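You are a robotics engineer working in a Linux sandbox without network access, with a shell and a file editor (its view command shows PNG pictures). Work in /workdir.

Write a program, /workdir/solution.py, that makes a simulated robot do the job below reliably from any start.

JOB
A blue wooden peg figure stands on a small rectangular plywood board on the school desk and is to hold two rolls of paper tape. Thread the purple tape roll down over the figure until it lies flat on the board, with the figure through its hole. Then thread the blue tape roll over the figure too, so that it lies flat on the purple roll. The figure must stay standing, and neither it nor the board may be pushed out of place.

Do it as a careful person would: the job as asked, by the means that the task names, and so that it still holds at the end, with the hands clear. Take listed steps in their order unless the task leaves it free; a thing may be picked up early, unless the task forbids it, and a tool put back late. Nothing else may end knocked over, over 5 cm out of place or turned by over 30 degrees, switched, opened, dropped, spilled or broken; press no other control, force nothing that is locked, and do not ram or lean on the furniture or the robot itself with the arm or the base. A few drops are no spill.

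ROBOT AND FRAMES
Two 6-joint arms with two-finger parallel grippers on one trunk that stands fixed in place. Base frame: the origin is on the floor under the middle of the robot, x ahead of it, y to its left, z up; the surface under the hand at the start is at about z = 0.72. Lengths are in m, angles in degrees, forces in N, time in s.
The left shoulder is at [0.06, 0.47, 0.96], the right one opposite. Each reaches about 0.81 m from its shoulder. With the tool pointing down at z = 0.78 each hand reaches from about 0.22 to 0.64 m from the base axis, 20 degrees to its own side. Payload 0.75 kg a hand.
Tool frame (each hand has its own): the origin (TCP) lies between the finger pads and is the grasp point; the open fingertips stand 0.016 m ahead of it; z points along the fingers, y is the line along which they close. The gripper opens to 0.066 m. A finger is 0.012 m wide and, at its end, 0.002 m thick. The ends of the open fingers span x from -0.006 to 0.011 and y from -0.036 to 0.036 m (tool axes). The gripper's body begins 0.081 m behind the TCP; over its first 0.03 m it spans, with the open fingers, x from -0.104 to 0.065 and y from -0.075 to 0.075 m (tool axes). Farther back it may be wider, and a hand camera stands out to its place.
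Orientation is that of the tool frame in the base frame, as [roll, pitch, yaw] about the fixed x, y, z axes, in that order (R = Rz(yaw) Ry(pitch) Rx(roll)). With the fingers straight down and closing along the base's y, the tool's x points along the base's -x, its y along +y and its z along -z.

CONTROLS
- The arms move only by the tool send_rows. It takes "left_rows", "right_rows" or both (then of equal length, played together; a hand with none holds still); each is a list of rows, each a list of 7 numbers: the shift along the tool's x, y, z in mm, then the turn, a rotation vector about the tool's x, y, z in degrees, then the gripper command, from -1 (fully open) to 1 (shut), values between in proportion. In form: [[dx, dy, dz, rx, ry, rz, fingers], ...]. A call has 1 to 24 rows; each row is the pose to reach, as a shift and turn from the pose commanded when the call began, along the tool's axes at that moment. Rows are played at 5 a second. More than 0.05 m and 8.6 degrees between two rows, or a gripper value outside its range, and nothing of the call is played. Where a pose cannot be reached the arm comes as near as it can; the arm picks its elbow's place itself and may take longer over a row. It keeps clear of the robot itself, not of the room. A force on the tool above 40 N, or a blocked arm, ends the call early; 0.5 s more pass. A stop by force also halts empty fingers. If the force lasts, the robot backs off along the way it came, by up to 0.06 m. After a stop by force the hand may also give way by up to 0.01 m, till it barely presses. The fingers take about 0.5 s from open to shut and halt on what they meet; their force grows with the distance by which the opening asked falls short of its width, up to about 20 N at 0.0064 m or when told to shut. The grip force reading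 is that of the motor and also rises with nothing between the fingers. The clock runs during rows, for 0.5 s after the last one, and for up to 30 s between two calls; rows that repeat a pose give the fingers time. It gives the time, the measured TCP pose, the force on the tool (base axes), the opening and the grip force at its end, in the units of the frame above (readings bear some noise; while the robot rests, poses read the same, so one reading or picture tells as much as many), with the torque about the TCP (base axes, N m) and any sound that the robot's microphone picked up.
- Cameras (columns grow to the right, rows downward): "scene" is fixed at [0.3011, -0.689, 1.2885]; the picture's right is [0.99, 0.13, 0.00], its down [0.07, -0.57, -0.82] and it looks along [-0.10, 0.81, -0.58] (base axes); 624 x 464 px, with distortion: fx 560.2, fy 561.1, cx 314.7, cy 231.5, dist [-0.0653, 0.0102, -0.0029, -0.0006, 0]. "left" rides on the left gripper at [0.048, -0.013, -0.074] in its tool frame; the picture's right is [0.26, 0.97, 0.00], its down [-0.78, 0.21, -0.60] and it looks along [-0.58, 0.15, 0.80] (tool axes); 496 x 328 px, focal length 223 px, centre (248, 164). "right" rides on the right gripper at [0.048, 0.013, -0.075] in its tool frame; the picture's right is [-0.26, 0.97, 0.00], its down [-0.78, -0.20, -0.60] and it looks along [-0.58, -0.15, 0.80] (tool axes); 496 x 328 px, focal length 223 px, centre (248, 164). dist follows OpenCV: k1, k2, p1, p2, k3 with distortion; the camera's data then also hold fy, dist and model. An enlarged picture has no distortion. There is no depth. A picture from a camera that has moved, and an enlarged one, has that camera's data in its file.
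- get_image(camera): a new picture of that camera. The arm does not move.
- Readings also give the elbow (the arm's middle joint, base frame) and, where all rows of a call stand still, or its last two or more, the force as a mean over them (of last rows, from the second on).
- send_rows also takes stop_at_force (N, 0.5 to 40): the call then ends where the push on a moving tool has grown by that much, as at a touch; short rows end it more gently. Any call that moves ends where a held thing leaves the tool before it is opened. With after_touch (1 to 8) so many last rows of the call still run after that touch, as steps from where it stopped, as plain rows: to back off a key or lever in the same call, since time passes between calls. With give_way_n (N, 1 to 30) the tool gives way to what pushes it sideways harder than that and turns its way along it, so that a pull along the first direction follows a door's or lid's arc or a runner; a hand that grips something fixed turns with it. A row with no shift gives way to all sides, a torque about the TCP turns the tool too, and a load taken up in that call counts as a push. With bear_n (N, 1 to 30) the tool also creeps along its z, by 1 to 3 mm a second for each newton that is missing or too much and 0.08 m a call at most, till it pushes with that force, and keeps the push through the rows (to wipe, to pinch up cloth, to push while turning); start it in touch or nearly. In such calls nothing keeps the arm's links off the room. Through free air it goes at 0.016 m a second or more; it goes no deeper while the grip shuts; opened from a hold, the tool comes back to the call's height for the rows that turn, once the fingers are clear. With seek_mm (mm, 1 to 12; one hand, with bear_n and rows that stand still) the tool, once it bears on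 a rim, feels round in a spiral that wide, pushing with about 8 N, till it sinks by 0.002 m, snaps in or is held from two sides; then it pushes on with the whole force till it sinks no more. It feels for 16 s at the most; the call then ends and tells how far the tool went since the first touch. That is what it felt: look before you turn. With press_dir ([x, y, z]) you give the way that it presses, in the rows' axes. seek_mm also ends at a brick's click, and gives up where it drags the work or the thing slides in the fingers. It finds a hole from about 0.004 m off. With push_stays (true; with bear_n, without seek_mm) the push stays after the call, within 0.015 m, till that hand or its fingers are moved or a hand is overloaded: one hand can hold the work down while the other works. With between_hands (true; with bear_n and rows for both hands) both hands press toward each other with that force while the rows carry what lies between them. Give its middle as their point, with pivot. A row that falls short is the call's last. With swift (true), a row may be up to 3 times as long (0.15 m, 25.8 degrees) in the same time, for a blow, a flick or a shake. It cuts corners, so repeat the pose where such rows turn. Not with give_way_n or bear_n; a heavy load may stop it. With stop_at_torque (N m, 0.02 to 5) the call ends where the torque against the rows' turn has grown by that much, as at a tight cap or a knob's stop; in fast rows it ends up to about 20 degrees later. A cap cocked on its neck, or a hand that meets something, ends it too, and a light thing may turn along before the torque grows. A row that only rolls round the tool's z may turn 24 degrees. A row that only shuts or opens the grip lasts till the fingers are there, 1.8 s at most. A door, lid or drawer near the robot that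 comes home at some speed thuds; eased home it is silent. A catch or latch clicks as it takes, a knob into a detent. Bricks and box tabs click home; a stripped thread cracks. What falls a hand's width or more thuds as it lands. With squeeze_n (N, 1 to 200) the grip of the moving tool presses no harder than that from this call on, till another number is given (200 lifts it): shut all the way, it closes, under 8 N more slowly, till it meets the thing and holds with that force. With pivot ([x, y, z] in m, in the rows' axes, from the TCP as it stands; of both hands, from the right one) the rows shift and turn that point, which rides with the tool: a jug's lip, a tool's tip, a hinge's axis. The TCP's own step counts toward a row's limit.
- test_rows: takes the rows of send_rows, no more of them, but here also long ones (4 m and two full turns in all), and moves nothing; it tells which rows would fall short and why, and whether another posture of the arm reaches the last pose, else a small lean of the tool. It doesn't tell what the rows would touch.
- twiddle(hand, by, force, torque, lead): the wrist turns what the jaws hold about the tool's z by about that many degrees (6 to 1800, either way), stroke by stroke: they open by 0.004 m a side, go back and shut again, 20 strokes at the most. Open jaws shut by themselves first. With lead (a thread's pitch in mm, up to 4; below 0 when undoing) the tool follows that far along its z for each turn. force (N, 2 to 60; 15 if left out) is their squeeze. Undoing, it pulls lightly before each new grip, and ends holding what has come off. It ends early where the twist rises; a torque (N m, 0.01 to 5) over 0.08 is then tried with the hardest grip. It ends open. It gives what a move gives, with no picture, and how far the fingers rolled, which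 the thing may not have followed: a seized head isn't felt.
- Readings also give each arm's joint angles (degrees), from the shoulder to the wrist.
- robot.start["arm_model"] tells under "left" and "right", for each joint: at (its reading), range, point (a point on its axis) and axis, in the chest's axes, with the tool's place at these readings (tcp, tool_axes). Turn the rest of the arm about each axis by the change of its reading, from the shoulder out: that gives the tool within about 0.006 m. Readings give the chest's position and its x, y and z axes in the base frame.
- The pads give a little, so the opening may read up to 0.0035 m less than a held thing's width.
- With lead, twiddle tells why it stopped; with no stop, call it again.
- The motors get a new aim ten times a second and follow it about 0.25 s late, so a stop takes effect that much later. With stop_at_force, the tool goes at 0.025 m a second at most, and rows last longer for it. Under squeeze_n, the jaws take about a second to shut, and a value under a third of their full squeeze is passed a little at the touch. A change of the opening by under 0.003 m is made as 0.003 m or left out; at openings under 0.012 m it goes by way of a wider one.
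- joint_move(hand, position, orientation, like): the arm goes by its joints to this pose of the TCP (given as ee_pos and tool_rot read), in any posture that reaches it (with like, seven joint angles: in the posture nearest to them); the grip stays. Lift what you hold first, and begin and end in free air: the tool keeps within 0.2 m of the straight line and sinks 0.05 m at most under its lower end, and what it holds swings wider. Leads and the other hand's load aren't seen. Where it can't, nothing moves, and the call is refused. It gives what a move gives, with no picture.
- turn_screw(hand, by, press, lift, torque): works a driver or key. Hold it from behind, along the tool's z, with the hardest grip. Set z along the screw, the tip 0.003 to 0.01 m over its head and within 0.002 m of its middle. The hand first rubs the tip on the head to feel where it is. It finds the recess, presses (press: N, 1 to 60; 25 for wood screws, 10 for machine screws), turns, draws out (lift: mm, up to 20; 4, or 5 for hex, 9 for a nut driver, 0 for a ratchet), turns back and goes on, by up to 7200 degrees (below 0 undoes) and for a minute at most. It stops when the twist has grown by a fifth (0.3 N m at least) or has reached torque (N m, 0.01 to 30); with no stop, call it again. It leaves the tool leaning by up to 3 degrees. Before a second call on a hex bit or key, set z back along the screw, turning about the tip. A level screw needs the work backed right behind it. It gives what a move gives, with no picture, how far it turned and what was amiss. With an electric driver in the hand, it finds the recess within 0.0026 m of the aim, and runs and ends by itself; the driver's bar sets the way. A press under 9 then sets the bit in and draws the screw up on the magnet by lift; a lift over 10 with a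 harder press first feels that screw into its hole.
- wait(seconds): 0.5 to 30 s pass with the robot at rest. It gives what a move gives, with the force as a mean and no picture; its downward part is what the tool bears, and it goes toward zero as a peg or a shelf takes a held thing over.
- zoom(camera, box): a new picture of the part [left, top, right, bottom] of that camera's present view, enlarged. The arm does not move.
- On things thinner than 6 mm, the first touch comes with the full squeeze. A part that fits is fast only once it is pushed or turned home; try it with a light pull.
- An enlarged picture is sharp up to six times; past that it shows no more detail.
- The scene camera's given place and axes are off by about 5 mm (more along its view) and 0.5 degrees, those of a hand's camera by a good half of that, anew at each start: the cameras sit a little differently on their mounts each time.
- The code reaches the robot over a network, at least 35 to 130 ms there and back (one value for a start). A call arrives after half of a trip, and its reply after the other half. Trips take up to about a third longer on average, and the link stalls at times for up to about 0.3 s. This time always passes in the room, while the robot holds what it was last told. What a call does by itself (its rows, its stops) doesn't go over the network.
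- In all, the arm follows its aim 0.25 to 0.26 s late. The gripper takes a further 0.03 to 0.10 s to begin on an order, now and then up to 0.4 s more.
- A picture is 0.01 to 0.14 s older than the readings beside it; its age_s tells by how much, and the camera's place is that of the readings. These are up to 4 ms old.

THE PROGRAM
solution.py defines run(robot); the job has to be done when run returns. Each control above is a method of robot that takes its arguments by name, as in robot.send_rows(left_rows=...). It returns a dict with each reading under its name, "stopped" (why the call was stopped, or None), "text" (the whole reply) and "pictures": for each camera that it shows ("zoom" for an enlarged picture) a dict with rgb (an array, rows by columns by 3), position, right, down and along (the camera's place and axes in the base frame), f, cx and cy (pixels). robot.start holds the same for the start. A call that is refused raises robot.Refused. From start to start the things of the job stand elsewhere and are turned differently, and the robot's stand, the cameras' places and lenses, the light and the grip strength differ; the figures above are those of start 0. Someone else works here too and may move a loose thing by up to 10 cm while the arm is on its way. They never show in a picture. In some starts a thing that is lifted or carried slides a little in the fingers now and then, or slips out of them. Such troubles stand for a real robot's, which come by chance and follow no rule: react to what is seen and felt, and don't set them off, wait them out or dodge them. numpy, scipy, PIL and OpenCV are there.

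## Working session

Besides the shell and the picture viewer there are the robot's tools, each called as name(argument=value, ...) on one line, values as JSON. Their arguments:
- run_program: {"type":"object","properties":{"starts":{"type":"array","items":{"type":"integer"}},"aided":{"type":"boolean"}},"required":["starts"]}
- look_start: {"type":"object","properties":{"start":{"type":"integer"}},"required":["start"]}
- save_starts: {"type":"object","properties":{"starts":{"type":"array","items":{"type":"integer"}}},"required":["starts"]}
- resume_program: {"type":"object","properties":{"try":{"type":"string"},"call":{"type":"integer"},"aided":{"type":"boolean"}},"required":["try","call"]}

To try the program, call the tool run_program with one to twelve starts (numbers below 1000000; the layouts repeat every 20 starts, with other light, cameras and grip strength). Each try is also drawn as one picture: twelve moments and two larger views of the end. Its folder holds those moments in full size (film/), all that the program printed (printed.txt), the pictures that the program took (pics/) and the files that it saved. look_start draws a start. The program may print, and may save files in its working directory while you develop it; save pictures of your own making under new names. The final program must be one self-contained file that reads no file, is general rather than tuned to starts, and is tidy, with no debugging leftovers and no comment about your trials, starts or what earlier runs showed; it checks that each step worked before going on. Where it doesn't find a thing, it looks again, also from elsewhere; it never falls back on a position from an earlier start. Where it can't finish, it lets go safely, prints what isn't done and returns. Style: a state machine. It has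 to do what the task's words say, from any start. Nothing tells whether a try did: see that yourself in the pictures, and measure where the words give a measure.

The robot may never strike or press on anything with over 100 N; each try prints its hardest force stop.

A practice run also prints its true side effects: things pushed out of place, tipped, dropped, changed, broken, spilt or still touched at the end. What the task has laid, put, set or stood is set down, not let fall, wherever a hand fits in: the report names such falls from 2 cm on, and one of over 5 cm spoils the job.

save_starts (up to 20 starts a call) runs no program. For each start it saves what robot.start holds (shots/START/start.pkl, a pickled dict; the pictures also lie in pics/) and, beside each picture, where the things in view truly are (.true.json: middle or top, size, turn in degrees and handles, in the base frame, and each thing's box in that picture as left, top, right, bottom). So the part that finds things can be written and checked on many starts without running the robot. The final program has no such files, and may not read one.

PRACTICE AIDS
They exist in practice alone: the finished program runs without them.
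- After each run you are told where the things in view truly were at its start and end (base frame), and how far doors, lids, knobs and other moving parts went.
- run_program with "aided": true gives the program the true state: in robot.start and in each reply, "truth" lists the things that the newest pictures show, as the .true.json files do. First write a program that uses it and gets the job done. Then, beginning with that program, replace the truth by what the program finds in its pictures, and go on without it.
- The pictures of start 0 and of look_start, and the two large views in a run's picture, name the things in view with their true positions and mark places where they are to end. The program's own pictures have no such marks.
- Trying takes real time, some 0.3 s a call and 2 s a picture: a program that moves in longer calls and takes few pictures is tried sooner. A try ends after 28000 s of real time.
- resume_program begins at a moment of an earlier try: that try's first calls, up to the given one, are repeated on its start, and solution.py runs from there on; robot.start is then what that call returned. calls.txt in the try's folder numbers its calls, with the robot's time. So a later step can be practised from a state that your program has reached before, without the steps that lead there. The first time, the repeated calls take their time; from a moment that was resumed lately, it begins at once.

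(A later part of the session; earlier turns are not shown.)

```bash
cd /workdir && cat dev/p1.py
```

```text
"""Threads the purple and then the blue tape roll over the standing peg figure.

The scene camera finds the things roughly. Whatever needs millimetres is measured in the hand
camera, by fitting the outlines of the roll, the figure and the board, because the arms' own
readings are several millimetres and degrees off. The job itself is the state machine in Job.
"""
from collections import Counter, namedtuple
from enum import Enum

import cv2
import numpy as np
from scipy.spatial.transform import Rotation

# The things, in metres.
DESK_Z = 0.72
DESK_TINT = 0.7  # blue over red
BOARD_LENGTH, BOARD_WIDTH, BOARD_THICKNESS = 0.14, 0.08, 0.008
BOARD_Z = DESK_Z + BOARD_THICKNESS
ROLL_RADIUS, HOLE_RADIUS, ROLL_HEIGHT = 0.0239, 0.0157, 0.015
BODY_PROFILE = np.array([(0.0, 0.0108), (0.021, 0.0127), (0.037, 0.0088), (0.041, 0.005)])  # height, radius
HEAD_HEIGHT, HEAD_RADIUS = 0.0502, 0.0102
FIGURE_HEIGHT = HEAD_HEIGHT + HEAD_RADIUS
TRAVEL_Z = DESK_Z + 0.125  # a TCP this high keeps the fingers and a held roll above everything

# The fingers: how far they reach beyond the TCP, and the open tips' outlines as the hand camera
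# sees them (tool x and y in millimetres, at that reach).
FINGER_REACH = 0.016
FAR_FINGER = [(5.4, 48.9), (9.1, 33.1), (-1.0, 33.1), (-17.5, 44.2)]
NEAR_FINGER = [(5.0, 45.0), (9.1, 33.1), (-1.0, 33.1), (-16.6, 38.6)]

UP = np.array([0.0, 0.0, 1.0])


# ----------------------------------------------------------------------------------- geometry

class Pose(namedtuple("Pose", "point frame")):
    """The TCP, a roll's middle, the figure's foot or the middle of the board's top, with its axes."""

    @property
    def axis(self):
        return self.frame[:, 2]

    def inside(self, other):
        """This pose in the other one's frame."""
        return Pose(other.frame.T @ (self.point - other.point), other.frame.T @ self.frame)

    def carried_by(self, other):
        """The reverse of inside."""
        return Pose(other.point + other.frame @ self.point, other.frame @ self.frame)

    def shifted(self, by):
        return Pose(self.point + by, self.frame)


def upright(point):
    return Pose(np.array(point, float), np.eye(3))


def unit(v):
    return v / np.maximum(np.linalg.norm(v, axis=-1, keepdims=True), 1e-12)


def turn(vector):
    return Rotation.from_rotvec(vector).as_matrix()


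def turn_vector(matrix):
    return Rotation.from_matrix(matrix).as_rotvec()


def turn_between(a, b):
    """The smallest rotation that takes direction a to direction b."""
    normal = np.cross(a, b)
    return turn(unit(normal) * np.arctan2(np.linalg.norm(normal), a @ b))


def degrees_between(a, b):
    return float(np.degrees(np.arccos(np.clip(a @ b, -1, 1))))


def between(start, end, shares, metres, degrees):
    """Poses on the straight way to the end, about so many metres and degrees apart."""
    way, swing = end.point - start.point, turn_vector(end.frame @ start.frame.T)
    count = int(np.ceil(max(1, np.linalg.norm(way) / metres, np.degrees(np.linalg.norm(swing)) / degrees)))
    return [Pose(start.point + share * way, turn(share * swing) @ start.frame) for share in shares(count)]


def circle(centre, axis, radius, count=72):
    frame = turn_between(UP, axis)
    angles = np.linspace(0, 2 * np.pi, count, endpoint=False)[:, None]
    return centre + radius * (np.cos(angles) * frame[:, 0] + np.sin(angles) * frame[:, 1])


def in_work_area(point):
    return 0.15 < point[0] < 0.8 and abs(point[1]) < 0.55


def along_and_across(pose, points):
    """The points' height along the pose's axis and their distance from it."""
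    offset = points - pose.point
    along = offset @ pose.axis
    return along, np.linalg.norm(offset - along[..., None] * pose.axis, axis=-1)


# ------------------------------------------------------------------------------------- vision

def balanced(rgb):
    """The picture without its colour cast, which the desk's wood shows."""
    red, green, blue = rgb.reshape(-1, 3).T
    wood = (red > 110) & (red > green) & (green > blue)
    cast = np.clip(np.median(blue[wood] / red[wood]) / DESK_TINT, 0.8, 1.2) if wood.any() else 1.0
    return rgb / np.float32([1, np.sqrt(cast), cast])


class View:
    """A picture with its camera."""

    def __init__(self, picture, shift=0.0):
        self.rgb = np.asarray(picture["rgb"], np.uint8)
        self.smooth = balanced(cv2.GaussianBlur(self.rgb.astype(np.float32), (0, 0), 0.8))
        self.size = np.array(self.rgb.shape[1::-1])
        self.origin = np.array(picture["position"], float) + shift
        self.axes = Rotation.from_matrix([picture[k] for k in ("right", "down", "along")]).as_matrix()
        self.focal = np.array([picture["f"], picture.get("fy", picture["f"])], float)
        self.centre = np.array([picture["cx"], picture["cy"]], float) - 0.5
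        self.dist = np.array(picture.get("dist", np.zeros(5)), float)

    def project(self, points):
        local = (points - self.origin) @ self.axes.T
        x, y = np.moveaxis(local[..., :2] / np.maximum(local[..., 2:], 1e-3), -1, 0)
        k1, k2, p1, p2, k3 = self.dist
        r2 = np.minimum(x * x + y * y, 2.0)
        gain = 1 + r2 * (k1 + r2 * (k2 + r2 * k3))
        bent = np.stack([x * gain + 2 * p1 * x * y + p2 * (r2 + 2 * x * x),
                         y * gain + 2 * p2 * x * y + p1 * (r2 + 2 * y * y)], -1)
        return bent * self.focal + self.centre

    def on_level(self, pixel, z):
        """Where the pixel's ray meets the level plane at height z, or None."""
        bent = ((np.asarray(pixel, float) - self.centre) / self.focal).reshape(1, 1, 2)
        ray = unit(np.append(cv2.undistortPoints(bent, np.eye(3), self.dist), 1.0) @ self.axes)
        if ray[2] > -0.1 or self.origin[2] <= z:
            return None
        return self.origin + ray * (z - self.origin[2]) / ray[2]

    def pixels_per_metre(self, point):
        return self.focal[0] / max((point - self.origin) @ self.axes[2], 0.02)

    def shows(self, points, margin=0):
        pixels = self.project(points)
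        return np.all((pixels >= margin) & (pixels <= self.size - 1 - margin), axis=-1)

    def sample(self, pixels):
        pixels = pixels.astype(np.float32)
        return cv2.remap(self.smooth, pixels[..., 0], pixels[..., 1], cv2.INTER_LINEAR,
                         borderMode=cv2.BORDER_REPLICATE)

    def hull_mask(self, points):
        mask = np.zeros(self.rgb.shape[:2], np.uint8)
        pixels = np.clip(self.project(points), -4000, 4000)
        cv2.fillConvexPoly(mask, cv2.convexHull(np.round(pixels * 16).astype(np.int32)), 1, shift=4)
        return mask > 0

    def within(self, points, solid, margin=0.0):
        """Which of the points appear inside the outline of a convex solid, by margin pixels."""
        hull = cv2.convexHull(self.project(solid).astype(np.float32))
        return np.array([cv2.pointPolygonTest(hull, tuple(p), True) > margin for p in self.project(points)])

    def circle_normals(self, points):
        pixels = self.project(points)
        normals = unit(np.roll(pixels, 1, 0) - np.roll(pixels, -1, 0))[:, ::-1] * (1, -1)
        return normals * np.sign(np.sum(normals * (pixels - pixels.mean(0))))


def has_colour(rgb, colour):
    red, green, blue = rgb[..., 0], rgb[..., 1], rgb[..., 2]
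    if colour == "purple":
        return (blue - green > 0.33 * blue + 8) & (red - green > 0.3 * (blue - green)) & (red < 1.1 * blue)
    if colour == "blue":
        return (blue - red > 0.4 * blue + 14) & (green > red - 0.05 * blue) & (green < 0.8 * blue)
    if colour == "glossy blue":  # pales towards the edges
        return (blue - red > 0.05 * blue + 3) & (green > red - 0.05 * blue)
    if colour == "wood":
        return (red > 1.15 * blue + 2) & (red > green)
    return (green > 70) & (green > 0.95 * blue) & (green > 0.7 * red)  # pale plywood


# Points on a thing's edges, their normals in the picture (pointing away from the colour), the
# colour beside them, and which of them can be sought from afar as the place where that colour ends.
Outline = namedtuple("Outline", "points normals colour border")


def hull_outline(view, points, colour, count=90):
    """Evenly spaced points on the outline of a convex solid."""
    pixels = view.project(points)
    order = cv2.convexHull(pixels.astype(np.float32), returnPoints=False)[:, 0]
    order = np.append(order, order[0])
    steps = np.diff(pixels[order], axis=0)
    length = np.append(0, np.cumsum(np.linalg.norm(steps, axis=1)))
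    spots = (np.arange(count) + 0.5) * length[-1] / count
    spaced = np.stack([np.interp(spots, length, points[order, k]) for k in range(3)], 1)
    tangents = unit(steps[np.clip(np.searchsorted(length, spots) - 1, 0, len(steps) - 1)])
    return Outline(spaced, tangents[:, ::-1] * (1, -1), colour, np.ones(count, bool))


class Roll:
    """The shape of a tape roll."""

    def __init__(self, colour):
        self.colour = colour

    def guesses(self, view, pixel):
        point = view.on_level(pixel, DESK_Z + ROLL_HEIGHT / 2)
        return [] if point is None else [upright(point)]

    def contains(self, pose, points, margin):
        along, across = along_and_across(pose, points)
        return ((abs(along) < ROLL_HEIGHT / 2 + margin) & (across < ROLL_RADIUS + margin)
                & (across > HOLE_RADIUS - margin))

    def rims(self, view, pose, radius):
        """The rim that faces the camera, and the other one."""
        half = pose.axis * np.copysign(ROLL_HEIGHT / 2, (view.origin - pose.point) @ pose.axis)
        return circle(pose.point + half, pose.axis, radius), circle(pose.point - half, pose.axis, radius)

    def mask(self, view, pose):
        near, far = self.rims(view, pose, HOLE_RADIUS)
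        hole = view.hull_mask(near) & view.hull_mask(far)
        return view.hull_mask(np.vstack(self.rims(view, pose, ROLL_RADIUS))) & ~hole

    coloured_mask = mask

    def outlines(self, view, pose):
        outer = self.rims(view, pose, ROLL_RADIUS)
        near, far = self.rims(view, pose, HOLE_RADIUS)
        crease = np.sum(unit(outer[0] - outer[0].mean(0)) * unit(view.origin - outer[0]), 1) > 0.25
        through = view.within(far, near)
        return [hull_outline(view, np.vstack(outer), self.colour),
                Outline(outer[0][crease], view.circle_normals(outer[0])[crease], self.colour, ~crease[crease]),
                Outline(near, -view.circle_normals(near), self.colour, view.within(near, far)),
                Outline(far[through], -view.circle_normals(far)[through], self.colour, through[through])]


class Figure:
    """The shape of the peg figure: a blue body of revolution under a wooden ball."""
    colour = "glossy blue"

    def guesses(self, view, pixel):
        point = view.on_level(pixel, BOARD_Z + 0.02)
        return [] if point is None else [upright(point - 0.02 * UP)]

    def contains(self, pose, points, margin):
        along, across = along_and_across(pose, points)
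        body = (along > 0) & (along < BODY_PROFILE[-1, 0]) & (across < np.interp(along, *BODY_PROFILE.T) + margin)
        return body | (np.hypot(along - HEAD_HEIGHT, across) < HEAD_RADIUS + margin)

    def body(self, pose):
        return np.vstack([circle(pose.point + height * pose.axis, pose.axis, radius)
                          for height, radius in BODY_PROFILE])

    def head(self, view, pose):
        centre = pose.point + HEAD_HEIGHT * pose.axis
        sight = view.origin - centre
        ratio = min(HEAD_RADIUS / np.linalg.norm(sight), 0.9)
        return circle(centre + sight * ratio ** 2, unit(sight), HEAD_RADIUS * np.sqrt(1 - ratio ** 2))

    def mask(self, view, pose):
        return view.hull_mask(self.body(pose)) | view.hull_mask(self.head(view, pose))

    def coloured_mask(self, view, pose):
        return view.hull_mask(self.body(pose)) & ~view.hull_mask(self.head(view, pose))

    def outlines(self, view, pose):
        body, head = self.body(pose), self.head(view, pose)
        normals, collar = view.circle_normals(head), view.within(head, body, 2)
        return [hull_outline(view, body, self.colour),
                Outline(head[collar], -normals[collar], self.colour, collar[collar]),
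                Outline(head[~collar], normals[~collar], "wood", collar[~collar])]


class Board:
    """The shape of the board's top."""
    colour = "plywood"

    def contains(self, pose, points, margin):
        return np.zeros(points.shape[:-1], bool)

    def corners(self, pose):
        signs = np.array([(1, 1, 0), (-1, 1, 0), (-1, -1, 0), (1, -1, 0)])
        return pose.point + signs * (BOARD_LENGTH / 2, BOARD_WIDTH / 2, 0) @ pose.frame.T

    def outlines(self, view, pose):
        corners, outlines = self.corners(pose), []
        for start, end in zip(corners, np.roll(corners, -1, 0)):
            count = int(np.linalg.norm(end - start) / 0.002)
            points = start + np.linspace(0.03, 0.97, count)[:, None] * (end - start)
            if np.cross(end - start, pose.axis) @ (view.origin - start) > 0:  # this side shows, down to the desk
                points = points - BOARD_THICKNESS * pose.axis
            normals = unit(np.gradient(view.project(points), axis=0))[:, ::-1] * (-1, 1)
            outlines.append(Outline(points, normals, self.colour, np.ones(count, bool)))
        return outlines


PURPLE, BLUE, FIGURE, BOARD = Roll("purple"), Roll("blue"), Figure(), Board()


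def hidden(view, points, shape, pose, margin):
    """Which of the points the shape, grown by the margin, hides from the camera."""
    ways = np.arange(0.0, 0.16, 0.001)[:, None, None] * unit(view.origin - points)
    return shape.contains(pose, points + ways, margin).any(0)


def edge_offsets(view, pixels, normals, colour, border, reach, coarse):
    """How far along each normal the edge lies in the picture, in pixels; NaN where none is seen."""
    pad = 4
    steps = np.arange(-reach - pad, reach + pad + 1, dtype=float)
    line = pixels[:, None] + steps[None, :, None] * normals[:, None]
    sideways = (normals[:, ::-1] * (1, -1))[:, None]
    profile = np.mean([view.sample(line + k * sideways) for k in (-1, 0, 1)], axis=0)
    own = has_colour(profile, colour)
    places, rows = steps[pad:-pad], np.arange(len(pixels))

    def shifted(values, by):
        return values[:, pad + by:len(steps) - pad + by]

    if coarse and colour not in ("wood", "plywood"):  # these two differ little from the desk
        ends = shifted(own, -2) & shifted(own, 0) & ~shifted(own, 1) & ~shifted(own, 3) & border[:, None]
        best = np.where(ends, abs(places), np.inf).argmin(1)
        return np.where(ends[rows, best], places[best] + 0.5, np.nan)
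    change = np.gradient(profile, axis=1)
    slope = np.linalg.norm(change, axis=2)
    before, at, after = (shifted(slope, by) for by in (-1, 0, 1))
    peak = (at >= before) & (at >= after) & (at > 2.5) & (shifted(own, -2) | shifted(own, -4))
    if colour == "plywood":  # paler than the desk and its own sides, which are not as dark as a finger
        peak &= (shifted(change[..., 1], 0) < 0) & (shifted(profile[..., 0], 4) > 0.3 * shifted(profile[..., 0], -4))
    score = np.where(peak, np.sqrt(at) * np.exp(-(places / reach) ** 2), 0)
    best = score.argmax(1)
    offsets = places + 0.5 * (after - before) / np.maximum(2 * at - before - after, 1e-6)
    return np.where(score[rows, best] > 0, offsets[rows, best], np.nan)


def edge_equations(view, shape, pose, others, reach, coarse):
    """For each point of the visible outline: the point, its pixels per metre across the outline, its offset."""
    equations = [np.zeros((0, 7))]
    for outline in shape.outlines(view, pose):
        usable = view.shows(outline.points, 4) & ~hidden(view, outline.points, shape, pose, -0.0007)
        for other, place in others:
            usable &= ~hidden(view, outline.points, other, place, 0.001)
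        if usable.any():
            points, normals = outline.points[usable], outline.normals[usable]
            pixels = view.project(points)
            gains = [np.sum((view.project(points + step) - pixels) * normals, 1) / 1e-5 for step in np.eye(3) * 1e-5]
            offsets = edge_offsets(view, pixels, normals, outline.colour, outline.border[usable], reach, coarse)
            equations.append(np.column_stack([points, *gains, offsets]))
    return np.split(np.vstack(equations), [3, 6], axis=1)


# count: how many points of the visible outline lie on edges; support: their share of it;
# weakest: that share for the worst of the parts that are in fair view.
Fit = namedtuple("Fit", "pose riders count support weakest")


def fit_shape(view, shape, guess, others=(), spread=0.02, tilt=6.0, search=0.008, riders=(), slide=0.001):
    """Fits the shape's outlines to the picture's edges, beginning at and leaning on a guess.

    others are (shape, pose) pairs that may hide it. spread (m) and tilt (degrees) tell how far the
    guess may be off along and about its own axes, and search (m) how far to look for edges.
    riders are pairs that stand on it, in its frame; they may be off by slide (m) in its plane.
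    """
    scale = view.pixels_per_metre(guess.point)
    noise = max(0.5, 0.00015 * scale)
    prior = np.eye(6 + 2 * len(riders)) / slide ** 2
    prior[:3, :3] = (guess.frame / np.square(spread)) @ guess.frame.T
    prior[3:6, 3:6] = (guess.frame / np.square(np.radians(tilt))) @ guess.frame.T
    wide = int(search * scale)
    pose, seats, slid = guess, riders, np.zeros((len(riders), 2))
    for reach, coarse in [(reach, True) for reach in (wide, wide, wide // 2) if reach > 3] + [(4, False), (3, False)]:
        parts = [(shape, pose)] + [(rider, seat.carried_by(pose)) for rider, seat in seats]
        rows, offsets = [], []
        for number, part in enumerate(parts):
            points, gains, found = edge_equations(view, *part, [*others, *parts[:number], *parts[number + 1:]],
                                                  reach, coarse)
            slides = np.kron(np.eye(len(parts))[number, 1:], gains @ pose.frame[:, :2])
            rows.append(np.hstack([gains, np.cross(points - pose.point, gains), slides]))
            offsets.append(found[:, 0])
        visible = np.array([len(found) for found in offsets])
        if visible.sum() < 10:
            return Fit(guess, riders, 0, 0.0, 0.0)
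        seen = np.isfinite(np.concatenate(offsets))
        rows, offsets = np.vstack(rows)[seen], np.concatenate(offsets)[seen]
        drift = np.concatenate([guess.point - pose.point, turn_vector(guess.frame @ pose.frame.T), -slid.ravel()])
        step = np.zeros(len(prior))
        for width in np.geomspace(reach, max(2 * noise, reach / 5), 5):
            # Neighbouring edge points share their errors, so each counts for a ninth.
            weights = 1 / (1 + ((offsets - rows @ step) / width) ** 2) ** 2 / (3 * noise) ** 2
            step = np.linalg.solve(rows.T @ (rows * weights[:, None]) + prior,
                                   rows.T @ (weights * offsets) + prior @ drift)
        pose, slid = Pose(pose.point + step[:3], turn(step[3:6]) @ pose.frame), slid + step[6:].reshape(-1, 2)
        seats = [(rider, seat.shifted(np.append(by, 0))) for (rider, seat), by in zip(riders, slid)]
    owners = np.repeat(np.arange(len(parts)), visible)[seen]
    counts = np.bincount(owners[abs(offsets - rows @ step) < 2 * noise], minlength=len(parts))
    print("   partsup", np.round(counts / np.maximum(visible, 1), 2).tolist(), visible.tolist()) if len(riders) and search == 0.003 and slide > 0.0003 else None  # DEV
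    return Fit(pose, seats, counts.sum(), counts.sum() / visible.sum(),
               np.min(counts / np.maximum(visible, 1), where=visible >= 30, initial=1))


def overlap(view, shape, pose, others=()):
    """Intersection over union of the shape's coloured part and that colour close around it."""
    drawn = shape.coloured_mask(view, pose)
    width = 2 * int(np.clip(0.004 * view.pixels_per_metre(pose.point), 2, 20)) + 1
    region = cv2.dilate(drawn.astype(np.uint8), np.ones((width, width), np.uint8)) > 0
    for other, place in others:
        region &= ~other.mask(view, place)
    seen = has_colour(view.smooth, shape.colour)
    return np.sum(drawn & seen & region) / max(np.sum((drawn | seen) & region), 30)


def blobs(view, colour, others=()):
    """Pixels to seek a thing of this colour at: the middles of its patches on the desk, and their ends."""
    mask = has_colour(view.smooth, colour)
    for other, place in others:
        mask &= cv2.dilate(other.mask(view, place).astype(np.uint8), np.ones((5, 5), np.uint8)) == 0
    count, labels, stats, middles = cv2.connectedComponentsWithStats(mask.astype(np.uint8))
    for label in range(1, count):
        point = view.on_level(middles[label], DESK_Z + ROLL_HEIGHT)
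        if point is None or not in_work_area(point):
            continue
        if 1.5e-4 < stats[label, cv2.CC_STAT_AREA] / view.pixels_per_metre(point) ** 2 < 8e-3:
            spreads, ways = np.linalg.eigh(np.cov(np.argwhere(labels == label)[:, ::-1].T))
            yield from middles[label] + np.outer([0, -1, 1], np.sqrt(spreads[1]) * ways[:, 1])


def find(view, shape, others=()):
    """Seeks the shape all over the picture. Returns its pose, or None."""
    best, best_score = None, 0.3
    for pixel in blobs(view, shape.colour, others):
        for guess in shape.guesses(view, pixel):
            for search in (0.015, 0.004):
                fit = fit_shape(view, shape, guess, others, spread=(0.02, 0.02, 0.004), tilt=3, search=search)
                guess = fit.pose
            score = fit.support * overlap(view, shape, fit.pose, others) * min(fit.count / 60, 1)
            if score > best_score:
                best, best_score = fit.pose, score
    return best


def follow(view, shape, guess, others=(), tilt=6.0):
    """Measures a thing that is near the guess. Returns its pose, or None if it isn't there."""
    for search in (0.012, 0.003):
        fit = fit_shape(view, shape, guess, others, tilt=tilt, search=search)
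        guess = fit.pose
    return fit.pose if fit.support > 0.6 and overlap(view, shape, fit.pose, others) > 0.55 else None


def clutter(view, points, desk):
    """The share of the points that don't look like bare desk, whose colour is taken around desk."""
    def tints(places):
        colours = view.sample(view.project(places)[None])[0] + 4
        return np.log(colours[:, :2] / colours[:, 1:]), view.shows(places) & (colours.max(1) > 45)

    around, seen = tints(np.vstack([circle(desk, UP, radius) for radius in (0.04, 0.06, 0.08)]))
    bare = np.median(around[seen], axis=0) if seen.any() else 0
    own, seen = tints(points)
    return np.mean(np.where(seen, np.clip(np.linalg.norm(own - bare, axis=1) / 0.06 - 0.7, 0, 1), 0.2))


def fingertip_shift(view, tool, side):
    """How far the hand camera truly sits from its given place (tool axes), from the open fingertips."""
    light = cv2.resize(view.smooth.max(2), None, fx=2, fy=2, interpolation=cv2.INTER_CUBIC)
    half, slack = 44, 48
    rows, offsets = [], []
    for sign in (-1, 1):
        wedge = np.array(NEAR_FINGER if (sign > 0) == (side == "right") else FAR_FINGER) * (0.001, 0.001 * sign)
        points = tool.point + np.column_stack([wedge, np.full(4, FINGER_REACH)]) @ tool.frame.T
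        tip = points[1:3].mean(0)
        middle = np.round(2 * view.project(tip) + 0.5).astype(int)
        drawn = np.zeros((2 * half + 1,) * 2, np.uint8)
        corners = 2 * view.project(points) + 0.5 - middle + half
        cv2.fillPoly(drawn, [np.round(corners * 16).astype(np.int32)], 1, shift=4)
        band = cv2.morphologyEx(drawn, cv2.MORPH_GRADIENT, np.ones((11, 11), np.uint8))
        band &= cv2.circle(np.zeros_like(drawn), (half, half), half, 1, -1)
        left, top = middle - half - slack
        window = light[top:top + 2 * (half + slack) + 1, left:left + 2 * (half + slack) + 1]
        inside, outside = (cv2.matchTemplate(window, (part / part.sum()).astype(np.float32), cv2.TM_CCORR)
                           for part in (band & drawn, band & (1 - drawn)))
        column, row = cv2.minMaxLoc(outside - inside)[3]
        if inside[row, column] > 0.55 * outside[row, column]:
            return None
        offsets.append((np.array([column, row]) - slack) / 2)
        rows.append(np.stack([view.project(tip - step) - view.project(tip)
                              for step in tool.frame.T * 1e-4], 1) / 1e-4)
    rows, offsets = np.vstack(rows), np.concatenate(offsets)
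    shift = np.linalg.lstsq(rows, offsets, rcond=None)[0]
    return shift if np.abs(rows @ shift - offsets).max() < 2.5 else None


class Stand:
    """The board with the figure and the rolls on it, followed from picture to picture."""

    def __init__(self):
        self.pose = None  # the board's
        self.seats = {FIGURE: upright((0, 0, 0))}  # the poses on it

    @property
    def rolls(self):
        return [shape for shape in self.seats if shape is not FIGURE]

    @property
    def top(self):
        """The height above the board at which the next roll comes to lie."""
        return len(self.rolls) * ROLL_HEIGHT

    def add(self, roll):
        self.seats[roll] = self.seats[FIGURE].shifted((self.top + ROLL_HEIGHT / 2) * UP)

    def remove(self, roll):
        del self.seats[roll]

    def place(self, shape):
        return self.seats[shape].carried_by(self.pose)

    def things(self, but=None):
        return [(shape, self.place(shape)) for shape in self.seats if shape is not but]

    def fit(self, view, guess, others, **leeway):
        return fit_shape(view, BOARD, guess, others, riders=list(self.seats.items()), **leeway)

    def locate(self, view, others=()):
        """Seeks the stand all over the picture. Tells whether the figure stands there."""
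        guesses = [self.pose] if self.pose else []
        anchor = list(self.seats)[-1]
        seen = find(view, anchor, others)
        if seen:
            frames = [self.pose.frame] if self.pose else [turn(np.radians(yaw) * UP) for yaw in range(0, 180, 15)]
            guesses += [Pose(seen.point - frame @ self.seats[anchor].point, frame) for frame in frames]
        if not guesses:
            return False
        self.pose = max((self.fit(view, guess, others, spread=0.012, tilt=(3, 3, 12), search=0.012, slide=0.0003)
                         for guess in guesses), key=lambda fit: fit.count).pose
        return self.follow(view, others, moved=0.06, slide=0.001) and self.shows(view, FIGURE, others)

    def follow(self, view, others, moved, slide=0.0008):
        """Measures the stand anew after the camera has moved so far. Tells whether all of it fits."""
        leeway = dict(spread=0.0006 + 0.06 * moved, tilt=0.2 + 15 * moved)
        fit = self.fit(view, self.pose, others, search=0.003 + 0.15 * moved, slide=0.0002, **leeway)
        fit = self.fit(view, fit.pose, others, search=0.003, slide=slide, **leeway)
        if fit.support > 0.4:
            self.pose, self.seats = fit.pose, dict(fit.riders)
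        return fit.support > 0.4 and fit.weakest > 0.3

    def shows(self, view, shape, others=()):
        """Whether the picture shows this part in its place, standing or lying flat."""
        others = [*others, *self.things(but=shape)]
        fit = fit_shape(view, shape, self.place(shape), others, spread=0.003, tilt=3, search=0.002)
        pose = fit.pose.inside(self.place(shape))
        print("   shows", shape.colour, shape is FIGURE, round(fit.support, 2), fit.count, round(overlap(view, shape, fit.pose, others), 2), pose.point * 1000, round(degrees_between(pose.axis, UP), 1))  # DEV
        plain = fit.count > 40 if shape is FIGURE else overlap(view, shape, fit.pose, others) > 0.4
        return plain and fit.support > 0.45 and np.linalg.norm(pose.point) < 0.005 and degrees_between(pose.axis, UP) < 6
```

```bash
cd /workdir && cat dev/p2.py
```

```text
# --------------------------------------------------------------------------------------- arms

HAND_LENGTH = 0.2      # from the wrist to the TCP
ARM_LENGTH = 0.606     # upper arm and forearm, which are alike
EASY_STRETCH = 0.55    # from the shoulder to the wrist; a straighter arm takes its own friction for a force
FULL_STRETCH = 0.568
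LEAST_BEND = np.radians(12)               # a straighter wrist may flip over
LEANS = np.radians(np.arange(10, 45, 2))  # the hand leans outwards to reach farther
OPEN, SHUT = -1.0, 1.0
CLOSE_UP = np.array([83, 0, 413, 218])  # the part of the hand camera's picture that shows the work


class Dropped(Exception):
    """The roll has left the fingers."""


class Blocked(Exception):
    """The arm doesn't get where it is sent."""


def level_direction(heading):
    return np.array([np.cos(heading), np.sin(heading), 0.0])


def tool_axes(heading, lean):
    """Fingers down, leaning towards the heading, and closing level across it."""
    ahead = level_direction(heading)
    along, across = np.sin(lean) * ahead - np.cos(lean) * UP, np.cross(UP, ahead)
    return np.column_stack([np.cross(across, along), across, along])


class Arm:
    """One arm with its camera. Moves lead each joint by the angle that its friction makes it trail."""
    JOINTS = [0, 1, 3, 4, 5, 6]
    TRAIL = np.radians([0.15, 1.1, 0.3, 0.14, 0.16, 0.14])
    STILL = np.radians([0.04, 0.05, 0.1, 0.15, 0.1, 0.2])  # a joint stays put for less than this

    def __init__(self, robot, side):
        self.robot, self.side = robot, side
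        model, chest = robot.start["arm_model"][side], np.array(robot.start["chest position"])
        self.zero = np.radians(model["at"])[self.JOINTS]
        self.pivots = np.array(model["point"])[self.JOINTS] + chest
        self.hinges = unit(np.array(model["axis"])[self.JOINTS])
        self.shoulder = self.pivots[1]
        self.outward = int(np.sign(self.shoulder[1]))  # the sign of y on this arm's side
        self.read(robot.start)
        self.home = self.command = self.tool
        self.bias = np.zeros(6)
        self.trail = self.TRAIL.copy()
        self.doubt = np.array([np.diag([1.0, 0.02])] * 6)
        self.grip = OPEN
        self.held = None  # the held roll's pose in the tool frame
        self.camera_shifts = []

    def read(self, reply):
        self.tool = Pose(np.array(reply[f"{self.side}_ee_pos"]),
                         Rotation.from_euler("xyz", reply[f"{self.side}_tool_rot"], degrees=True).as_matrix())
        self.angles = np.radians(reply[f"{self.side}_joint angles"])[self.JOINTS]
        self.gap = reply[f"{self.side}_finger_gap"]

    def look(self, box=None):
        """A picture of the hand camera, whose place is corrected by where it sees the open fingertips."""
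        if box is not None:
            picture = self.robot.zoom(camera=self.side, box=box.tolist())["pictures"]["zoom"]
        else:
            picture = self.robot.get_image(camera=self.side)["pictures"][self.side]
            shift = fingertip_shift(View(picture), self.tool, self.side) if self.gap > 0.065 else None
            if shift is not None and self.tool.point[2] > DESK_Z + 0.04:
                self.camera_shifts.append(shift)
        return View(picture, self.tool.frame @ np.median(self.camera_shifts or [np.zeros(3)], axis=0))

    def heading(self, point):
        return np.arctan2(point[1] - self.shoulder[1], point[0] - self.shoulder[0])

    def distance(self, point):
        return np.linalg.norm((point - self.shoulder)[:2])

    def stretch(self, point, axes):
        return self.distance(point - HAND_LENGTH * axes[:, 2])

    def lean_for(self, point, swing=0.0):
        """The least lean that brings the point into easy reach, the hand swung that far aside; else the most."""
        heading = self.heading(point) + swing
        return next((lean for lean in LEANS if self.stretch(point, tool_axes(heading, lean)) <= EASY_STRETCH), LEANS[-1])

    def strain(self, tool):
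        """A cost for a pose that makes the elbow or the wrist too straight."""
        wrist = tool.point - HAND_LENGTH * tool.axis - self.shoulder
        ahead = unit(wrist * (1, 1, 0))
        forearm = np.arcsin(min(np.linalg.norm(wrist) / ARM_LENGTH, 1)) + np.arctan2(wrist[2], wrist @ ahead)
        bend = forearm - np.arctan2(tool.axis @ ahead, -tool.axis[2])
        return 100 * max(0, wrist @ ahead - FULL_STRETCH) + 4 * max(0, LEAST_BEND - bend)

    def forward(self, angles):
        """The tool's pose at these joint angles, and its Jacobian."""
        rotation, shift, lines = np.eye(3), np.zeros(3), []
        for hinge, pivot, angle in zip(self.hinges, self.pivots, angles - self.zero):
            lines.append((rotation @ hinge, rotation @ pivot + shift))
            bend = turn(hinge * angle)
            shift, rotation = shift + rotation @ (pivot - bend @ pivot), rotation @ bend
        pose = self.home.carried_by(Pose(shift, rotation))
        hinges, pivots = np.array(lines).transpose(1, 0, 2)
        return pose, np.hstack([np.cross(hinges, pose.point - pivots), hinges]).T

    def inverse(self, pose, angles):
        weight = np.array([1, 1, 1, 0.1, 0.1, 0.1])
        for _ in range(12):
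            here, jacobian = self.forward(angles)
            error = np.append(pose.point - here.point, turn_vector(pose.frame @ here.frame.T)) * weight
            if np.abs(error).max() < 2e-5:
                break
            jacobian = jacobian * weight[:, None]
            angles = angles + np.clip(np.linalg.solve(jacobian.T @ jacobian + 2e-4 * np.eye(6),
                                                      jacobian.T @ error), -0.2, 0.2)
        return angles

    def play(self, poses):
        """Sends poses as rows, with more in between where they lie far apart. Tells whether all were played."""
        steps = [self.command]
        for pose in poses:
            steps += between(steps[-1], pose, lambda count: np.arange(1, count + 1) / count, 0.045, 8)
        for first in range(1, len(steps), 24):
            part = [step.inside(self.command) for step in steps[first:first + 24]]
            rows = [[*(1000 * step.point).tolist(), *np.degrees(turn_vector(step.frame)).tolist(), self.grip]
                    for step in part]
            reply = self.robot.send_rows(**{f"{self.side}_rows": rows})
            self.read(reply)
            last = steps[first + len(rows) - 1]
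            short = (reply["stopped"] or "out of reach" in reply["text"]
                     or np.linalg.norm(last.point - self.tool.point) > 0.04)
            self.command = self.tool if short else last
            if self.held and self.gap < 1.3 * ROLL_RADIUS:
                self.held = None
                raise Dropped
            if short:
                return False
        return True

    def move(self, goal, pace=0.025, touch=False):
        """Moves the tool along a straight line, by about pace a row. With touch it may meet something."""
        def eased(count):
            return (1 - np.cos(np.pi * np.arange(1, count + 2) / (count + 1))) / 2

        distance = np.linalg.norm(goal.point - self.tool.point)
        path = [self.inverse(self.tool, self.angles)]
        for pose in between(self.tool, goal, eased, pace, 4):
            path.append(self.inverse(pose, path[-1]))
        path = np.array(path)
        moving = np.ptp(path, axis=0) > self.STILL
        senses = np.sign(np.diff(path, axis=0)) * moving
        aims = np.where(moving, path, path[0]) + self.bias + self.trail * np.vstack([0.8 * senses[0], senses])
        played = self.play([self.forward(aim)[0] for aim in [*aims, aims[-1]]])
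        if played and not touch and np.linalg.norm(goal.point - self.tool.point) < 0.02:
            self.learn(aims[-1], senses[-1], distance)

    def learn(self, aim, senses, distance):
        """Updates each joint's bias and trail from where it came to rest (a Kalman filter a joint)."""
        lag = np.clip(aim - self.inverse(self.tool, self.angles), -0.05, 0.05)
        for joint, sense in enumerate(senses):
            self.doubt[joint] += np.diag([0.003 + 0.5 * distance + 8 * distance ** 2, 0.0005 + 0.03 * distance])
            if sense:
                row = np.array([1.0, sense])
                gain = self.doubt[joint] @ row / (row @ self.doubt[joint] @ row + 0.05)
                surprise = lag[joint] - self.bias[joint] - sense * self.trail[joint]
                self.bias[joint] += gain[0] * surprise
                self.trail[joint] = np.clip(self.trail[joint] + gain[1] * surprise,
                                            0.6 * self.TRAIL[joint], 1.6 * self.TRAIL[joint])
                self.doubt[joint] -= np.outer(gain, row @ self.doubt[joint])

    def go(self, goal, pace=0.025):
        """Moves through free air and checks that the tool got there."""
        for _ in range(3):
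            self.move(goal, pace)
            if np.linalg.norm(goal.point - self.tool.point) < 0.012:
                return
        raise Blocked

    def rise(self, z, up=UP):
        if self.tool.point[2] < z - 0.01:
            self.go(self.tool.shifted((z - self.tool.point[2]) * up), pace=0.015)

    def travel(self, goal):
        """Goes to a pose above the things, clear over all of them."""
        self.rise(TRAVEL_Z)
        self.go(goal)

    def park(self):
        point = np.array([0.33, 0.4 * self.outward, DESK_Z + 0.28])
        if np.linalg.norm(point - self.tool.point) > 0.03:
            self.travel(Pose(point, tool_axes(self.heading(point), 0.1)))

    def set_grip(self, grip):
        self.grip, self.held = grip, None
        for _ in range(3):
            self.play([self.command] * 3)
            if (self.gap > 0.063) == (grip == OPEN):
                return
```

```bash
cd /workdir && cat dev/p3.py
```

```text
# ---------------------------------------------------------------------------------------- job

TIP = np.array([0.005, 0.0, FINGER_REACH])  # the middle between the fingers' ends, in the tool frame
TIP_CORNERS = np.array([(x, y, FINGER_REACH) for x in (-0.001, 0.010) for y in (-0.036, 0.036)])
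GRIP_DEPTH = 0.0045     # the fingers' ends reach this far below the roll's middle
THREADING_LEAN = np.radians(28)
THREADING_REACH = EASY_STRETCH + HAND_LENGTH * np.sin(THREADING_LEAN)
FARTHEST_REACH = FULL_STRETCH + HAND_LENGTH * np.sin(LEANS[-1]) + 0.02
SWINGS = np.radians([0, 15, -15, 30, -30, 45, -45, 60, -60, 75, -75, 90, -90])
# Where the figure's middle is brought in the tool frame (y outwards) to see it past the held roll.
SIGHTS = np.array([(0.005, 0.06, 0.09), (0.0, -0.05, 0.095), (0.01, 0.1, 0.16), (-0.02, -0.08, 0.18)])
LOOKOUTS = [(0.36, -0.18), (0.36, 0.14), (0.5, -0.04), (0.42, -0.36), (0.48, 0.3), (0.28, -0.03)]

# Points of the open hand (tool frame): the widening fingers, the body's front and the camera.
HAND_POINTS = np.array(
    [(0.002 + x * (0.008 + 0.3 * back), side * (0.033 + y * (0.003 + 0.4 * back)), FINGER_REACH - back)
     for back in np.linspace(0, 0.097, 12) for x in (-1, 0, 1) for y in (0, 0.5, 1) for side in (-1, 1)]
    + [(x, y, -0.081) for x in np.linspace(-0.104, 0.065, 12) for y in np.linspace(-0.075, 0.075, 11)]
    + [(x, y, -0.062) for x in np.linspace(0.03, 0.07, 4) for y in np.linspace(-0.035, 0.035, 6)])
FOOTPRINTS = np.array([(x, side * y, 0.0) for x in np.linspace(-0.012, 0.012, 7)
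                       for y in np.linspace(0.029, 0.05, 8) for side in (-1, 1)])

State = Enum("State", "SURVEY CHOOSE_HAND APPROACH GRASP SET_ASIDE AIM THREAD RELEASE INSPECT RECOVER GIVE_UP PARK DONE")


def gripping_pose(roll, axes):
    """The tool's pose with these axes and the fingers on both sides of the roll."""
    return Pose(roll.point - GRIP_DEPTH * roll.axis - axes @ TIP, axes)


class Job:
    """The state machine. Each state is the method of its name and returns the next state."""
    MOST_VISITS = 16

    def __init__(self, robot):
        self.robot = robot
        self.arms = [Arm(robot, side) for side in ("right", "left")]
        self.stand = Stand()
        self.places = {}      # where the things were last seen
        self.desk_spots = []  # where rolls have lain, so where there is desk
        self.overview = None  # the last picture of the scene camera
        self.lookout = 0      # how many views the present search has used up
        self.aside = None     # where the roll is to be set down instead of being threaded
        self.picked = None    # where it lay, as the hand saw it
        self.lean = self.swing = 0.0
        self.misses = Counter()  # the swings with which the hand has failed to get around the roll
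        self.axes = np.eye(3)
        self.trouble = None

    @property
    def roll(self):
        return BLUE if self.stand.rolls else PURPLE

    @property
    def carried(self):
        return self.arm.held.carried_by(self.arm.tool)

    def run(self):
        state, visits = State.SURVEY, Counter()
        while state is not State.DONE:
            visits[state] += 1
            if visits[state] > self.MOST_VISITS:
                self.trouble = self.trouble or f"{state.name} failed too often"
                state = {State.GIVE_UP: State.PARK, State.PARK: State.DONE}.get(state, State.GIVE_UP)
                continue
            print(state.name, self.roll.colour, self.arm.side)  # DEV
            try:
                state = getattr(self, state.name.lower())()
            except (Dropped, Blocked, self.robot.Refused) as error:
                print(f"{state.name}: {type(error).__name__} {error}")
                state = state if state in (State.GIVE_UP, State.PARK) else State.RECOVER
        for roll in (PURPLE, BLUE):
            if roll not in self.stand.rolls:
                print(f"Not done: the {roll.colour} roll isn't on the figure ({self.trouble}).")
        if len(self.stand.rolls) == 2:
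            print("Done: both rolls lie flat around the standing figure.")

    # Finding the things

    def survey(self):
        """Looks from one place after another till the figure and the next roll are found."""
        while self.lookout < 2 * (len(LOOKOUTS) + 3):
            view = self.next_view()
            for roll in (PURPLE, BLUE)[len(self.stand.rolls):]:
                seen = find(view, roll)
                if seen:
                    self.places[roll] = seen
                    self.desk_spots.append(seen.point)
            if FIGURE not in self.places:
                seen = find(view, FIGURE, [(roll, self.places[roll]) for roll in (PURPLE, BLUE) if roll in self.places])
                if seen:
                    self.places[FIGURE] = seen
            if FIGURE in self.places and self.roll in self.places:
                return State.CHOOSE_HAND
        self.trouble = "the figure" if FIGURE not in self.places else f"the {self.roll.colour} roll"
        self.trouble += " wasn't found"
        return State.GIVE_UP

    def next_view(self):
        """The scene camera, the hand from higher up, the scene camera past the arms, then each lookout."""
        number = self.lookout % (len(LOOKOUTS) + 3)
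        self.lookout += 1
        if number == 1:
            return self.look_at(self.arm.tool.point, 0.22)
        if number > 2:
            point = np.append(LOOKOUTS[number - 3], DESK_Z)
            self.take_turn(min(self.arms, key=lambda arm: arm.distance(point)))
            return self.look_at(point, 0.22)
        if number == 2:
            for arm in (self.arm, *self.arms):
                arm.travel(arm.home)
        self.overview = View(self.robot.get_image(camera="scene")["pictures"]["scene"])
        return self.overview

    def take_turn(self, arm):
        for other in self.arms:
            if other is not arm:
                other.park()
        self.arm = arm

    def look_at(self, point, height):
        """A picture of a place on the desk, from that high and a little short of it."""
        heading, lean = self.arm.heading(point), min(self.arm.lean_for(point), THREADING_LEAN)
        back = min(height * np.tan(lean) + 0.025, self.arm.distance(point) - 0.24)
        station = np.append(point[:2], DESK_Z + height) - back * level_direction(heading)
        self.arm.travel(Pose(station, tool_axes(heading, lean)))
        return self.arm.look()

    # Picking up

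    def choose_hand(self):
        """Takes the hand that reaches both the roll and the figure, or one that brings the roll nearer."""
        if FIGURE not in self.places or self.roll not in self.places:
            return State.SURVEY
        roll, figure = self.places[self.roll].point, self.places[FIGURE].point
        arm = min(self.arms, key=lambda arm: max(arm.distance(roll), arm.distance(figure)))
        fetcher, threader = (min(self.arms, key=lambda arm: arm.distance(point)) for point in (roll, figure))
        self.aside = None
        if max(arm.distance(roll), arm.distance(figure)) > max(THREADING_REACH, threader.distance(figure) + 0.01):
            self.aside = self.handover_spot(fetcher, threader)
            arm = arm if self.aside is None else fetcher
        if max(arm.distance(roll), threader.distance(figure)) > FARTHEST_REACH:
            self.trouble = "out of reach"
            return State.GIVE_UP
        self.take_turn(arm)
        return State.APPROACH

    def handover_spot(self, fetcher, threader):
        """A bare spot, well off the board and among the known places, that both hands reach; or None."""
        figure = self.places[FIGURE].point
        known = np.array([figure, *self.desk_spots])
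        board = Pose(figure, self.stand.pose.frame if self.stand.pose else np.eye(3))
        half = np.array([BOARD_LENGTH, BOARD_WIDTH if self.stand.pose else BOARD_LENGTH]) / 2
        costs = {}
        for x in np.arange(known[:, 0].min(), known[:, 0].max(), 0.005):
            for y in np.arange(known[:, 1].min(), known[:, 1].max(), 0.01):
                spot = np.array([x, y, DESK_Z])
                room = np.linalg.norm(np.maximum(abs(upright(spot).inside(board).point[:2]) - half, 0))
                reach = max(threader.distance(spot) + 0.015, fetcher.distance(spot))
                if room > 0.045 and reach < THREADING_REACH:
                    area = np.vstack([circle(spot, UP, radius, 24) for radius in (0.01, 0.025, 0.04)])
                    margin = min(room - 0.045, x - known[:, 0].min(), 0.025)
                    costs[x, y] = max(reach, 0.6) - 3 * margin + 0.2 * clutter(self.overview, area, spot)
        return np.append(min(costs, key=costs.get), DESK_Z) if costs else None

    def approach(self):
        """Looks at the roll from above and chooses how to turn the hand for it."""
        expected = self.places[self.roll]
        view = self.look_at(expected.point, TRAVEL_Z - DESK_Z + 0.01)
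        self.picked = find(view, self.roll)
        if not self.picked:
            del self.places[self.roll]
            return State.SURVEY
        if np.linalg.norm((self.picked.point - expected.point)[:2]) > 0.035:
            self.places[self.roll] = self.picked
            self.misses.clear()
            return State.CHOOSE_HAND
        goal = self.places[FIGURE].point if self.aside is None else self.aside
        figure = self.places[FIGURE].point + self.picked.point - expected.point
        foot = self.picked.point - ROLL_HEIGHT / 2 * UP
        costs = {}
        for swing in SWINGS:
            lean = max(self.arm.lean_for(self.picked.point, swing), self.arm.lean_for(goal))
            footprints = foot + FOOTPRINTS @ turn((self.arm.heading(foot) + swing) * UP).T
            misses = sum(count for missed, count in self.misses.items() if abs(missed - swing) < 0.3)
            costs[swing, lean] = (clutter(view, footprints, foot) + 0.4 * lean + 0.3 * misses
                                  + self.awkwardness(self.picked, swing, lean, figure))
        print("   costs", " ".join("%d/%d:%.2f" % (round(np.degrees(k[0])), round(np.degrees(k[1])), c) for k, c in costs.items()))  # DEV
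        self.swing, self.lean = min(costs, key=costs.get)
        return State.GRASP

    def awkwardness(self, roll, swing, lean, figure=None):
        """A cost for holding the roll like this, which strains the arm or brings the hand near the figure."""
        tool = gripping_pose(roll, tool_axes(self.arm.heading(roll.point) + swing, lean))
        cost = 0.12 * abs(swing) + self.arm.strain(tool)
        if figure is not None:
            hand = tool.point + HAND_POINTS @ tool.frame.T - figure
            room = np.linalg.norm(hand[hand[:, 2] < FIGURE_HEIGHT + 0.015, :2], axis=1).min()
            cost += 80 * max(0, 0.04 - room)
        return cost

    def grasp(self):
        """Comes down around the roll, measuring it again at each height, shuts the fingers and lifts."""
        arm, roll = self.arm, self.picked
        level = tool_axes(arm.heading(roll.point) + self.swing, self.lean)
        axes = level
        for height, leeway in [(0.1, 0.035), (0.045, 0.015), (0.018, 0.008)] + [(0.0, 0.005)] * 4:
            goal = gripping_pose(roll, axes).shifted(-height / np.cos(self.lean) * axes[:, 2])
            if height > 0.05:
                arm.go(goal)
            else:
                arm.move(goal, pace=0.012, touch=height == 0)
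            view = arm.look()
            seen = follow(view, self.roll, roll) or find(view, self.roll)
            if not seen or np.linalg.norm(seen.point - roll.point) > leeway or degrees_between(seen.axis, UP) > 30:
                break
            roll = seen
            if height > 0 and degrees_between(axes @ level.T @ UP, roll.axis) > 1.5:
                axes = turn_between(UP, roll.axis) @ level
            miss = arm.tool.point + arm.tool.frame @ TIP - roll.point + GRIP_DEPTH * roll.axis
            print("   grasp", height, "miss", miss * 1000, "axis", np.degrees(roll.axis[:2]), "z", round((roll.point[2] - 0.7275) * 1000, 1), "shift", np.median(arm.camera_shifts or [np.zeros(3)], axis=0) * 1000)  # DEV
            if height == 0 and np.linalg.norm(miss) < 0.003 and abs(miss @ roll.axis) < 0.0018:
                arm.set_grip(SHUT)
                if abs(arm.gap - 2 * ROLL_RADIUS) > 0.008:
                    break
                self.picked, arm.held = roll, roll.inside(arm.tool)
                self.lookout = 0
                self.misses.clear()
                arm.rise(TRAVEL_Z)
                return State.AIM if self.aside is None else State.SET_ASIDE
        self.misses[self.swing] += 1 if height == 0 else 0.2
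        if arm.grip == SHUT:
            arm.set_grip(OPEN)
        return State.APPROACH

    def measure_held(self, view, others=()):
        """Measures how the roll sits in the fingers now. Tells whether it was seen."""
        for slide in (0.0, 0.008):
            seen = follow(view, self.roll, self.carried.shifted(-slide * UP), others, tilt=10)
            if seen:
                self.arm.held = seen.inside(self.arm.tool)
                return True
        return False

    def levelled(self, point, up, most=20):
        """Tool axes that bring the held roll flat at the point, by most degrees and as far as the arm allows."""
        axis = self.axes @ self.arm.held.axis
        tilt = degrees_between(axis, up)
        limit = max(FULL_STRETCH, self.arm.stretch(point, self.axes))
        for angle in np.arange(min(tilt, most), 1, -1) if tilt > 2.5 else []:
            axes = turn(np.radians(angle) * unit(np.cross(axis, up))) @ self.axes
            if self.arm.stretch(point, axes) <= limit and degrees_between(axes[:, 2], -up) < 40:
                return axes
        return self.axes

    def bring(self, point, **options):
        """Moves the held roll's middle to the point."""
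        self.arm.move(Pose(point - self.axes @ self.arm.held.point, self.axes), **options)

    def room_below(self, surface):
        """How far the hand may come down till the roll is all but on the surface, the fingers clear of it."""
        roll, tool = self.carried.inside(surface), self.arm.tool.inside(surface)
        rim = circle(roll.point - ROLL_HEIGHT / 2 * roll.axis, roll.axis, ROLL_RADIUS)
        return min(rim[:, 2].min() - 0.002, (tool.point + TIP_CORNERS @ tool.frame.T)[:, 2].min() - 0.0035)

    def set_aside(self):
        """Sets the roll down on the desk: for the other hand, or where it lay, to grip it anew."""
        arm, surface = self.arm, self.picked.shifted(-ROLL_HEIGHT / 2 * self.picked.axis)
        if self.aside is not None:
            way = self.aside - self.places[self.roll].point
            surface = surface.shifted(way - UP * (way @ surface.axis) / surface.axis[2])
            place = self.places[self.roll] = upright(self.aside + ROLL_HEIGHT / 2 * UP)
            self.swing = min(SWINGS, key=lambda swing: self.awkwardness(place, swing, self.lean, self.places[FIGURE].point))
        self.axes = tool_axes(arm.heading(surface.point) + self.swing, self.lean)
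        arm.travel(Pose(np.append(surface.point[:2], TRAVEL_Z), self.axes))
        self.measure_held(arm.look(CLOSE_UP))
        self.axes = self.levelled(surface.point, surface.axis)
        self.bring(surface.point + 0.03 * surface.axis, pace=0.015)
        self.measure_held(arm.look(CLOSE_UP))
        for step in [self.room_below(surface) + 0.003] + [0.009] * 4:  # till the desk holds the hand back
            goal = self.carried.point - step * surface.axis
            self.bring(goal, pace=0.005, touch=True)
            if (self.carried.point - goal) @ surface.axis > 0.005:
                break
        self.bring(self.carried.point + 0.0015 * surface.axis, touch=True)
        arm.set_grip(OPEN)
        arm.rise(TRAVEL_Z)
        return State.CHOOSE_HAND

    # Threading

    def aim(self):
        """Carries the roll over the figure, and measures the figure and the roll's seat in the fingers."""
        arm, figure = self.arm, self.places[FIGURE].point
        swing = min(SWINGS, key=lambda swing: self.awkwardness(upright(figure + ROLL_HEIGHT * UP), swing, self.lean))
        self.axes = tool_axes(arm.heading(figure) + swing, self.lean)
        for number, sight in enumerate(SIGHTS * (1, arm.outward, 1)):
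            arm.travel(Pose(np.append(figure[:2], BOARD_Z + FIGURE_HEIGHT / 2) - self.axes @ sight, self.axes))
            view = arm.look(CLOSE_UP + arm.outward * np.array([60, 0, 60, 0]) if number == 0 else None)
            if not self.measure_held(view):
                return State.SET_ASIDE
            if self.stand.locate(view, [(self.roll, self.carried)]):
                break
        else:
            self.stand.pose = None
            del self.places[FIGURE]
            return State.SET_ASIDE
        figure = self.stand.place(FIGURE)
        if np.linalg.norm((figure.point - self.places[FIGURE].point)[:2]) > 0.035:
            self.places[FIGURE] = figure
            return State.AIM if arm.lean_for(figure.point) <= self.lean + 0.04 else State.SET_ASIDE
        return State.THREAD

    def thread(self):
        """Lowers the roll over the figure in short steps, centring it by a new picture at each."""
        arm = self.arm
        for _ in range(30):
            figure = self.stand.place(FIGURE)
            offset = self.carried.inside(figure).point
            miss, over_head = np.linalg.norm(offset[:2]), offset[2] - ROLL_HEIGHT / 2 - FIGURE_HEIGHT
            room = self.room_below(figure.shifted(self.stand.top * figure.axis))
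            self.dev_step(offset, room)  # DEV
            if room < 0.002:
                return State.RELEASE
            self.axes = self.levelled(figure.point, figure.axis, most=20 if over_head > 0.015 else 4)
            if over_head > 0.005 and not self.sits_well(figure.axis):
                return State.SET_ASIDE
            if miss > 0.003:
                step = max(over_head - 0.018, 0)
            else:
                step = room if room < 0.008 else min(0.012 + max(over_head - 0.01, 0), room - 0.005)
            self.bring(figure.point + (offset[2] - step) * figure.axis, pace=0.005 + miss / 8,
                       touch=step > room - 0.002)
            view = arm.look(CLOSE_UP)
            seen = self.measure_held(view, self.stand.things())
            seen &= self.stand.follow(view, [(self.roll, self.carried)], moved=np.hypot(miss, step))
            if not seen and over_head - step > 0:
                return State.AIM
        return State.RECOVER

    def sits_well(self, up):
        """Whether the fingers still have a fair hold of the roll and can bring it flat enough."""
        held = self.arm.held
        return (held.point - TIP) @ held.axis > -0.0045 and degrees_between(self.axes @ held.axis, up) < 11

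    def release(self):
        self.arm.set_grip(OPEN)
        self.arm.rise(self.arm.tool.point[2] + 0.07, self.stand.pose.axis)
        return State.INSPECT

    def inspect(self):
        """Checks, from more than one place if need be, that the roll lies flat around the standing figure."""
        roll, figure = self.roll, self.stand.place(FIGURE).point
        self.stand.add(roll)
        for aside, height in [(0, 0.12), (0.04, 0.14)]:
            view = self.look_at(figure + turn(self.arm.heading(figure) * UP) @ (0, aside, 0), height)
            if self.stand.locate(view) and self.stand.shows(view, roll):
                print("   parts", {(s.colour, s is FIGURE): p.point * 1000 for s, p in self.stand.seats.items()})  # DEV
                self.lookout = 0
                return State.PARK if roll is BLUE else State.CHOOSE_HAND
        self.stand.remove(roll)
        del self.places[roll]
        return State.SURVEY

    # Setbacks and the end

    def recover(self):
        """Gets the hand clear after a slip or a blocked move, and finds out where the roll is."""
        arm = self.arm
        if arm.held:
            arm.rise(TRAVEL_Z)
            self.aside = None
            return State.SET_ASIDE
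        arm.set_grip(OPEN)
        arm.rise(TRAVEL_Z)
        if self.stand.pose and np.linalg.norm((arm.tool.point - self.stand.pose.point)[:2]) < 0.04:
            return State.INSPECT
        self.places.pop(self.roll, None)
        return State.SURVEY

    def give_up(self):
        if self.arm.held:
            self.aside = None
            self.set_aside()
        return State.PARK

    def park(self):
        self.arm.park()
        return State.DONE


def run(robot):
    Job(robot).run()
```

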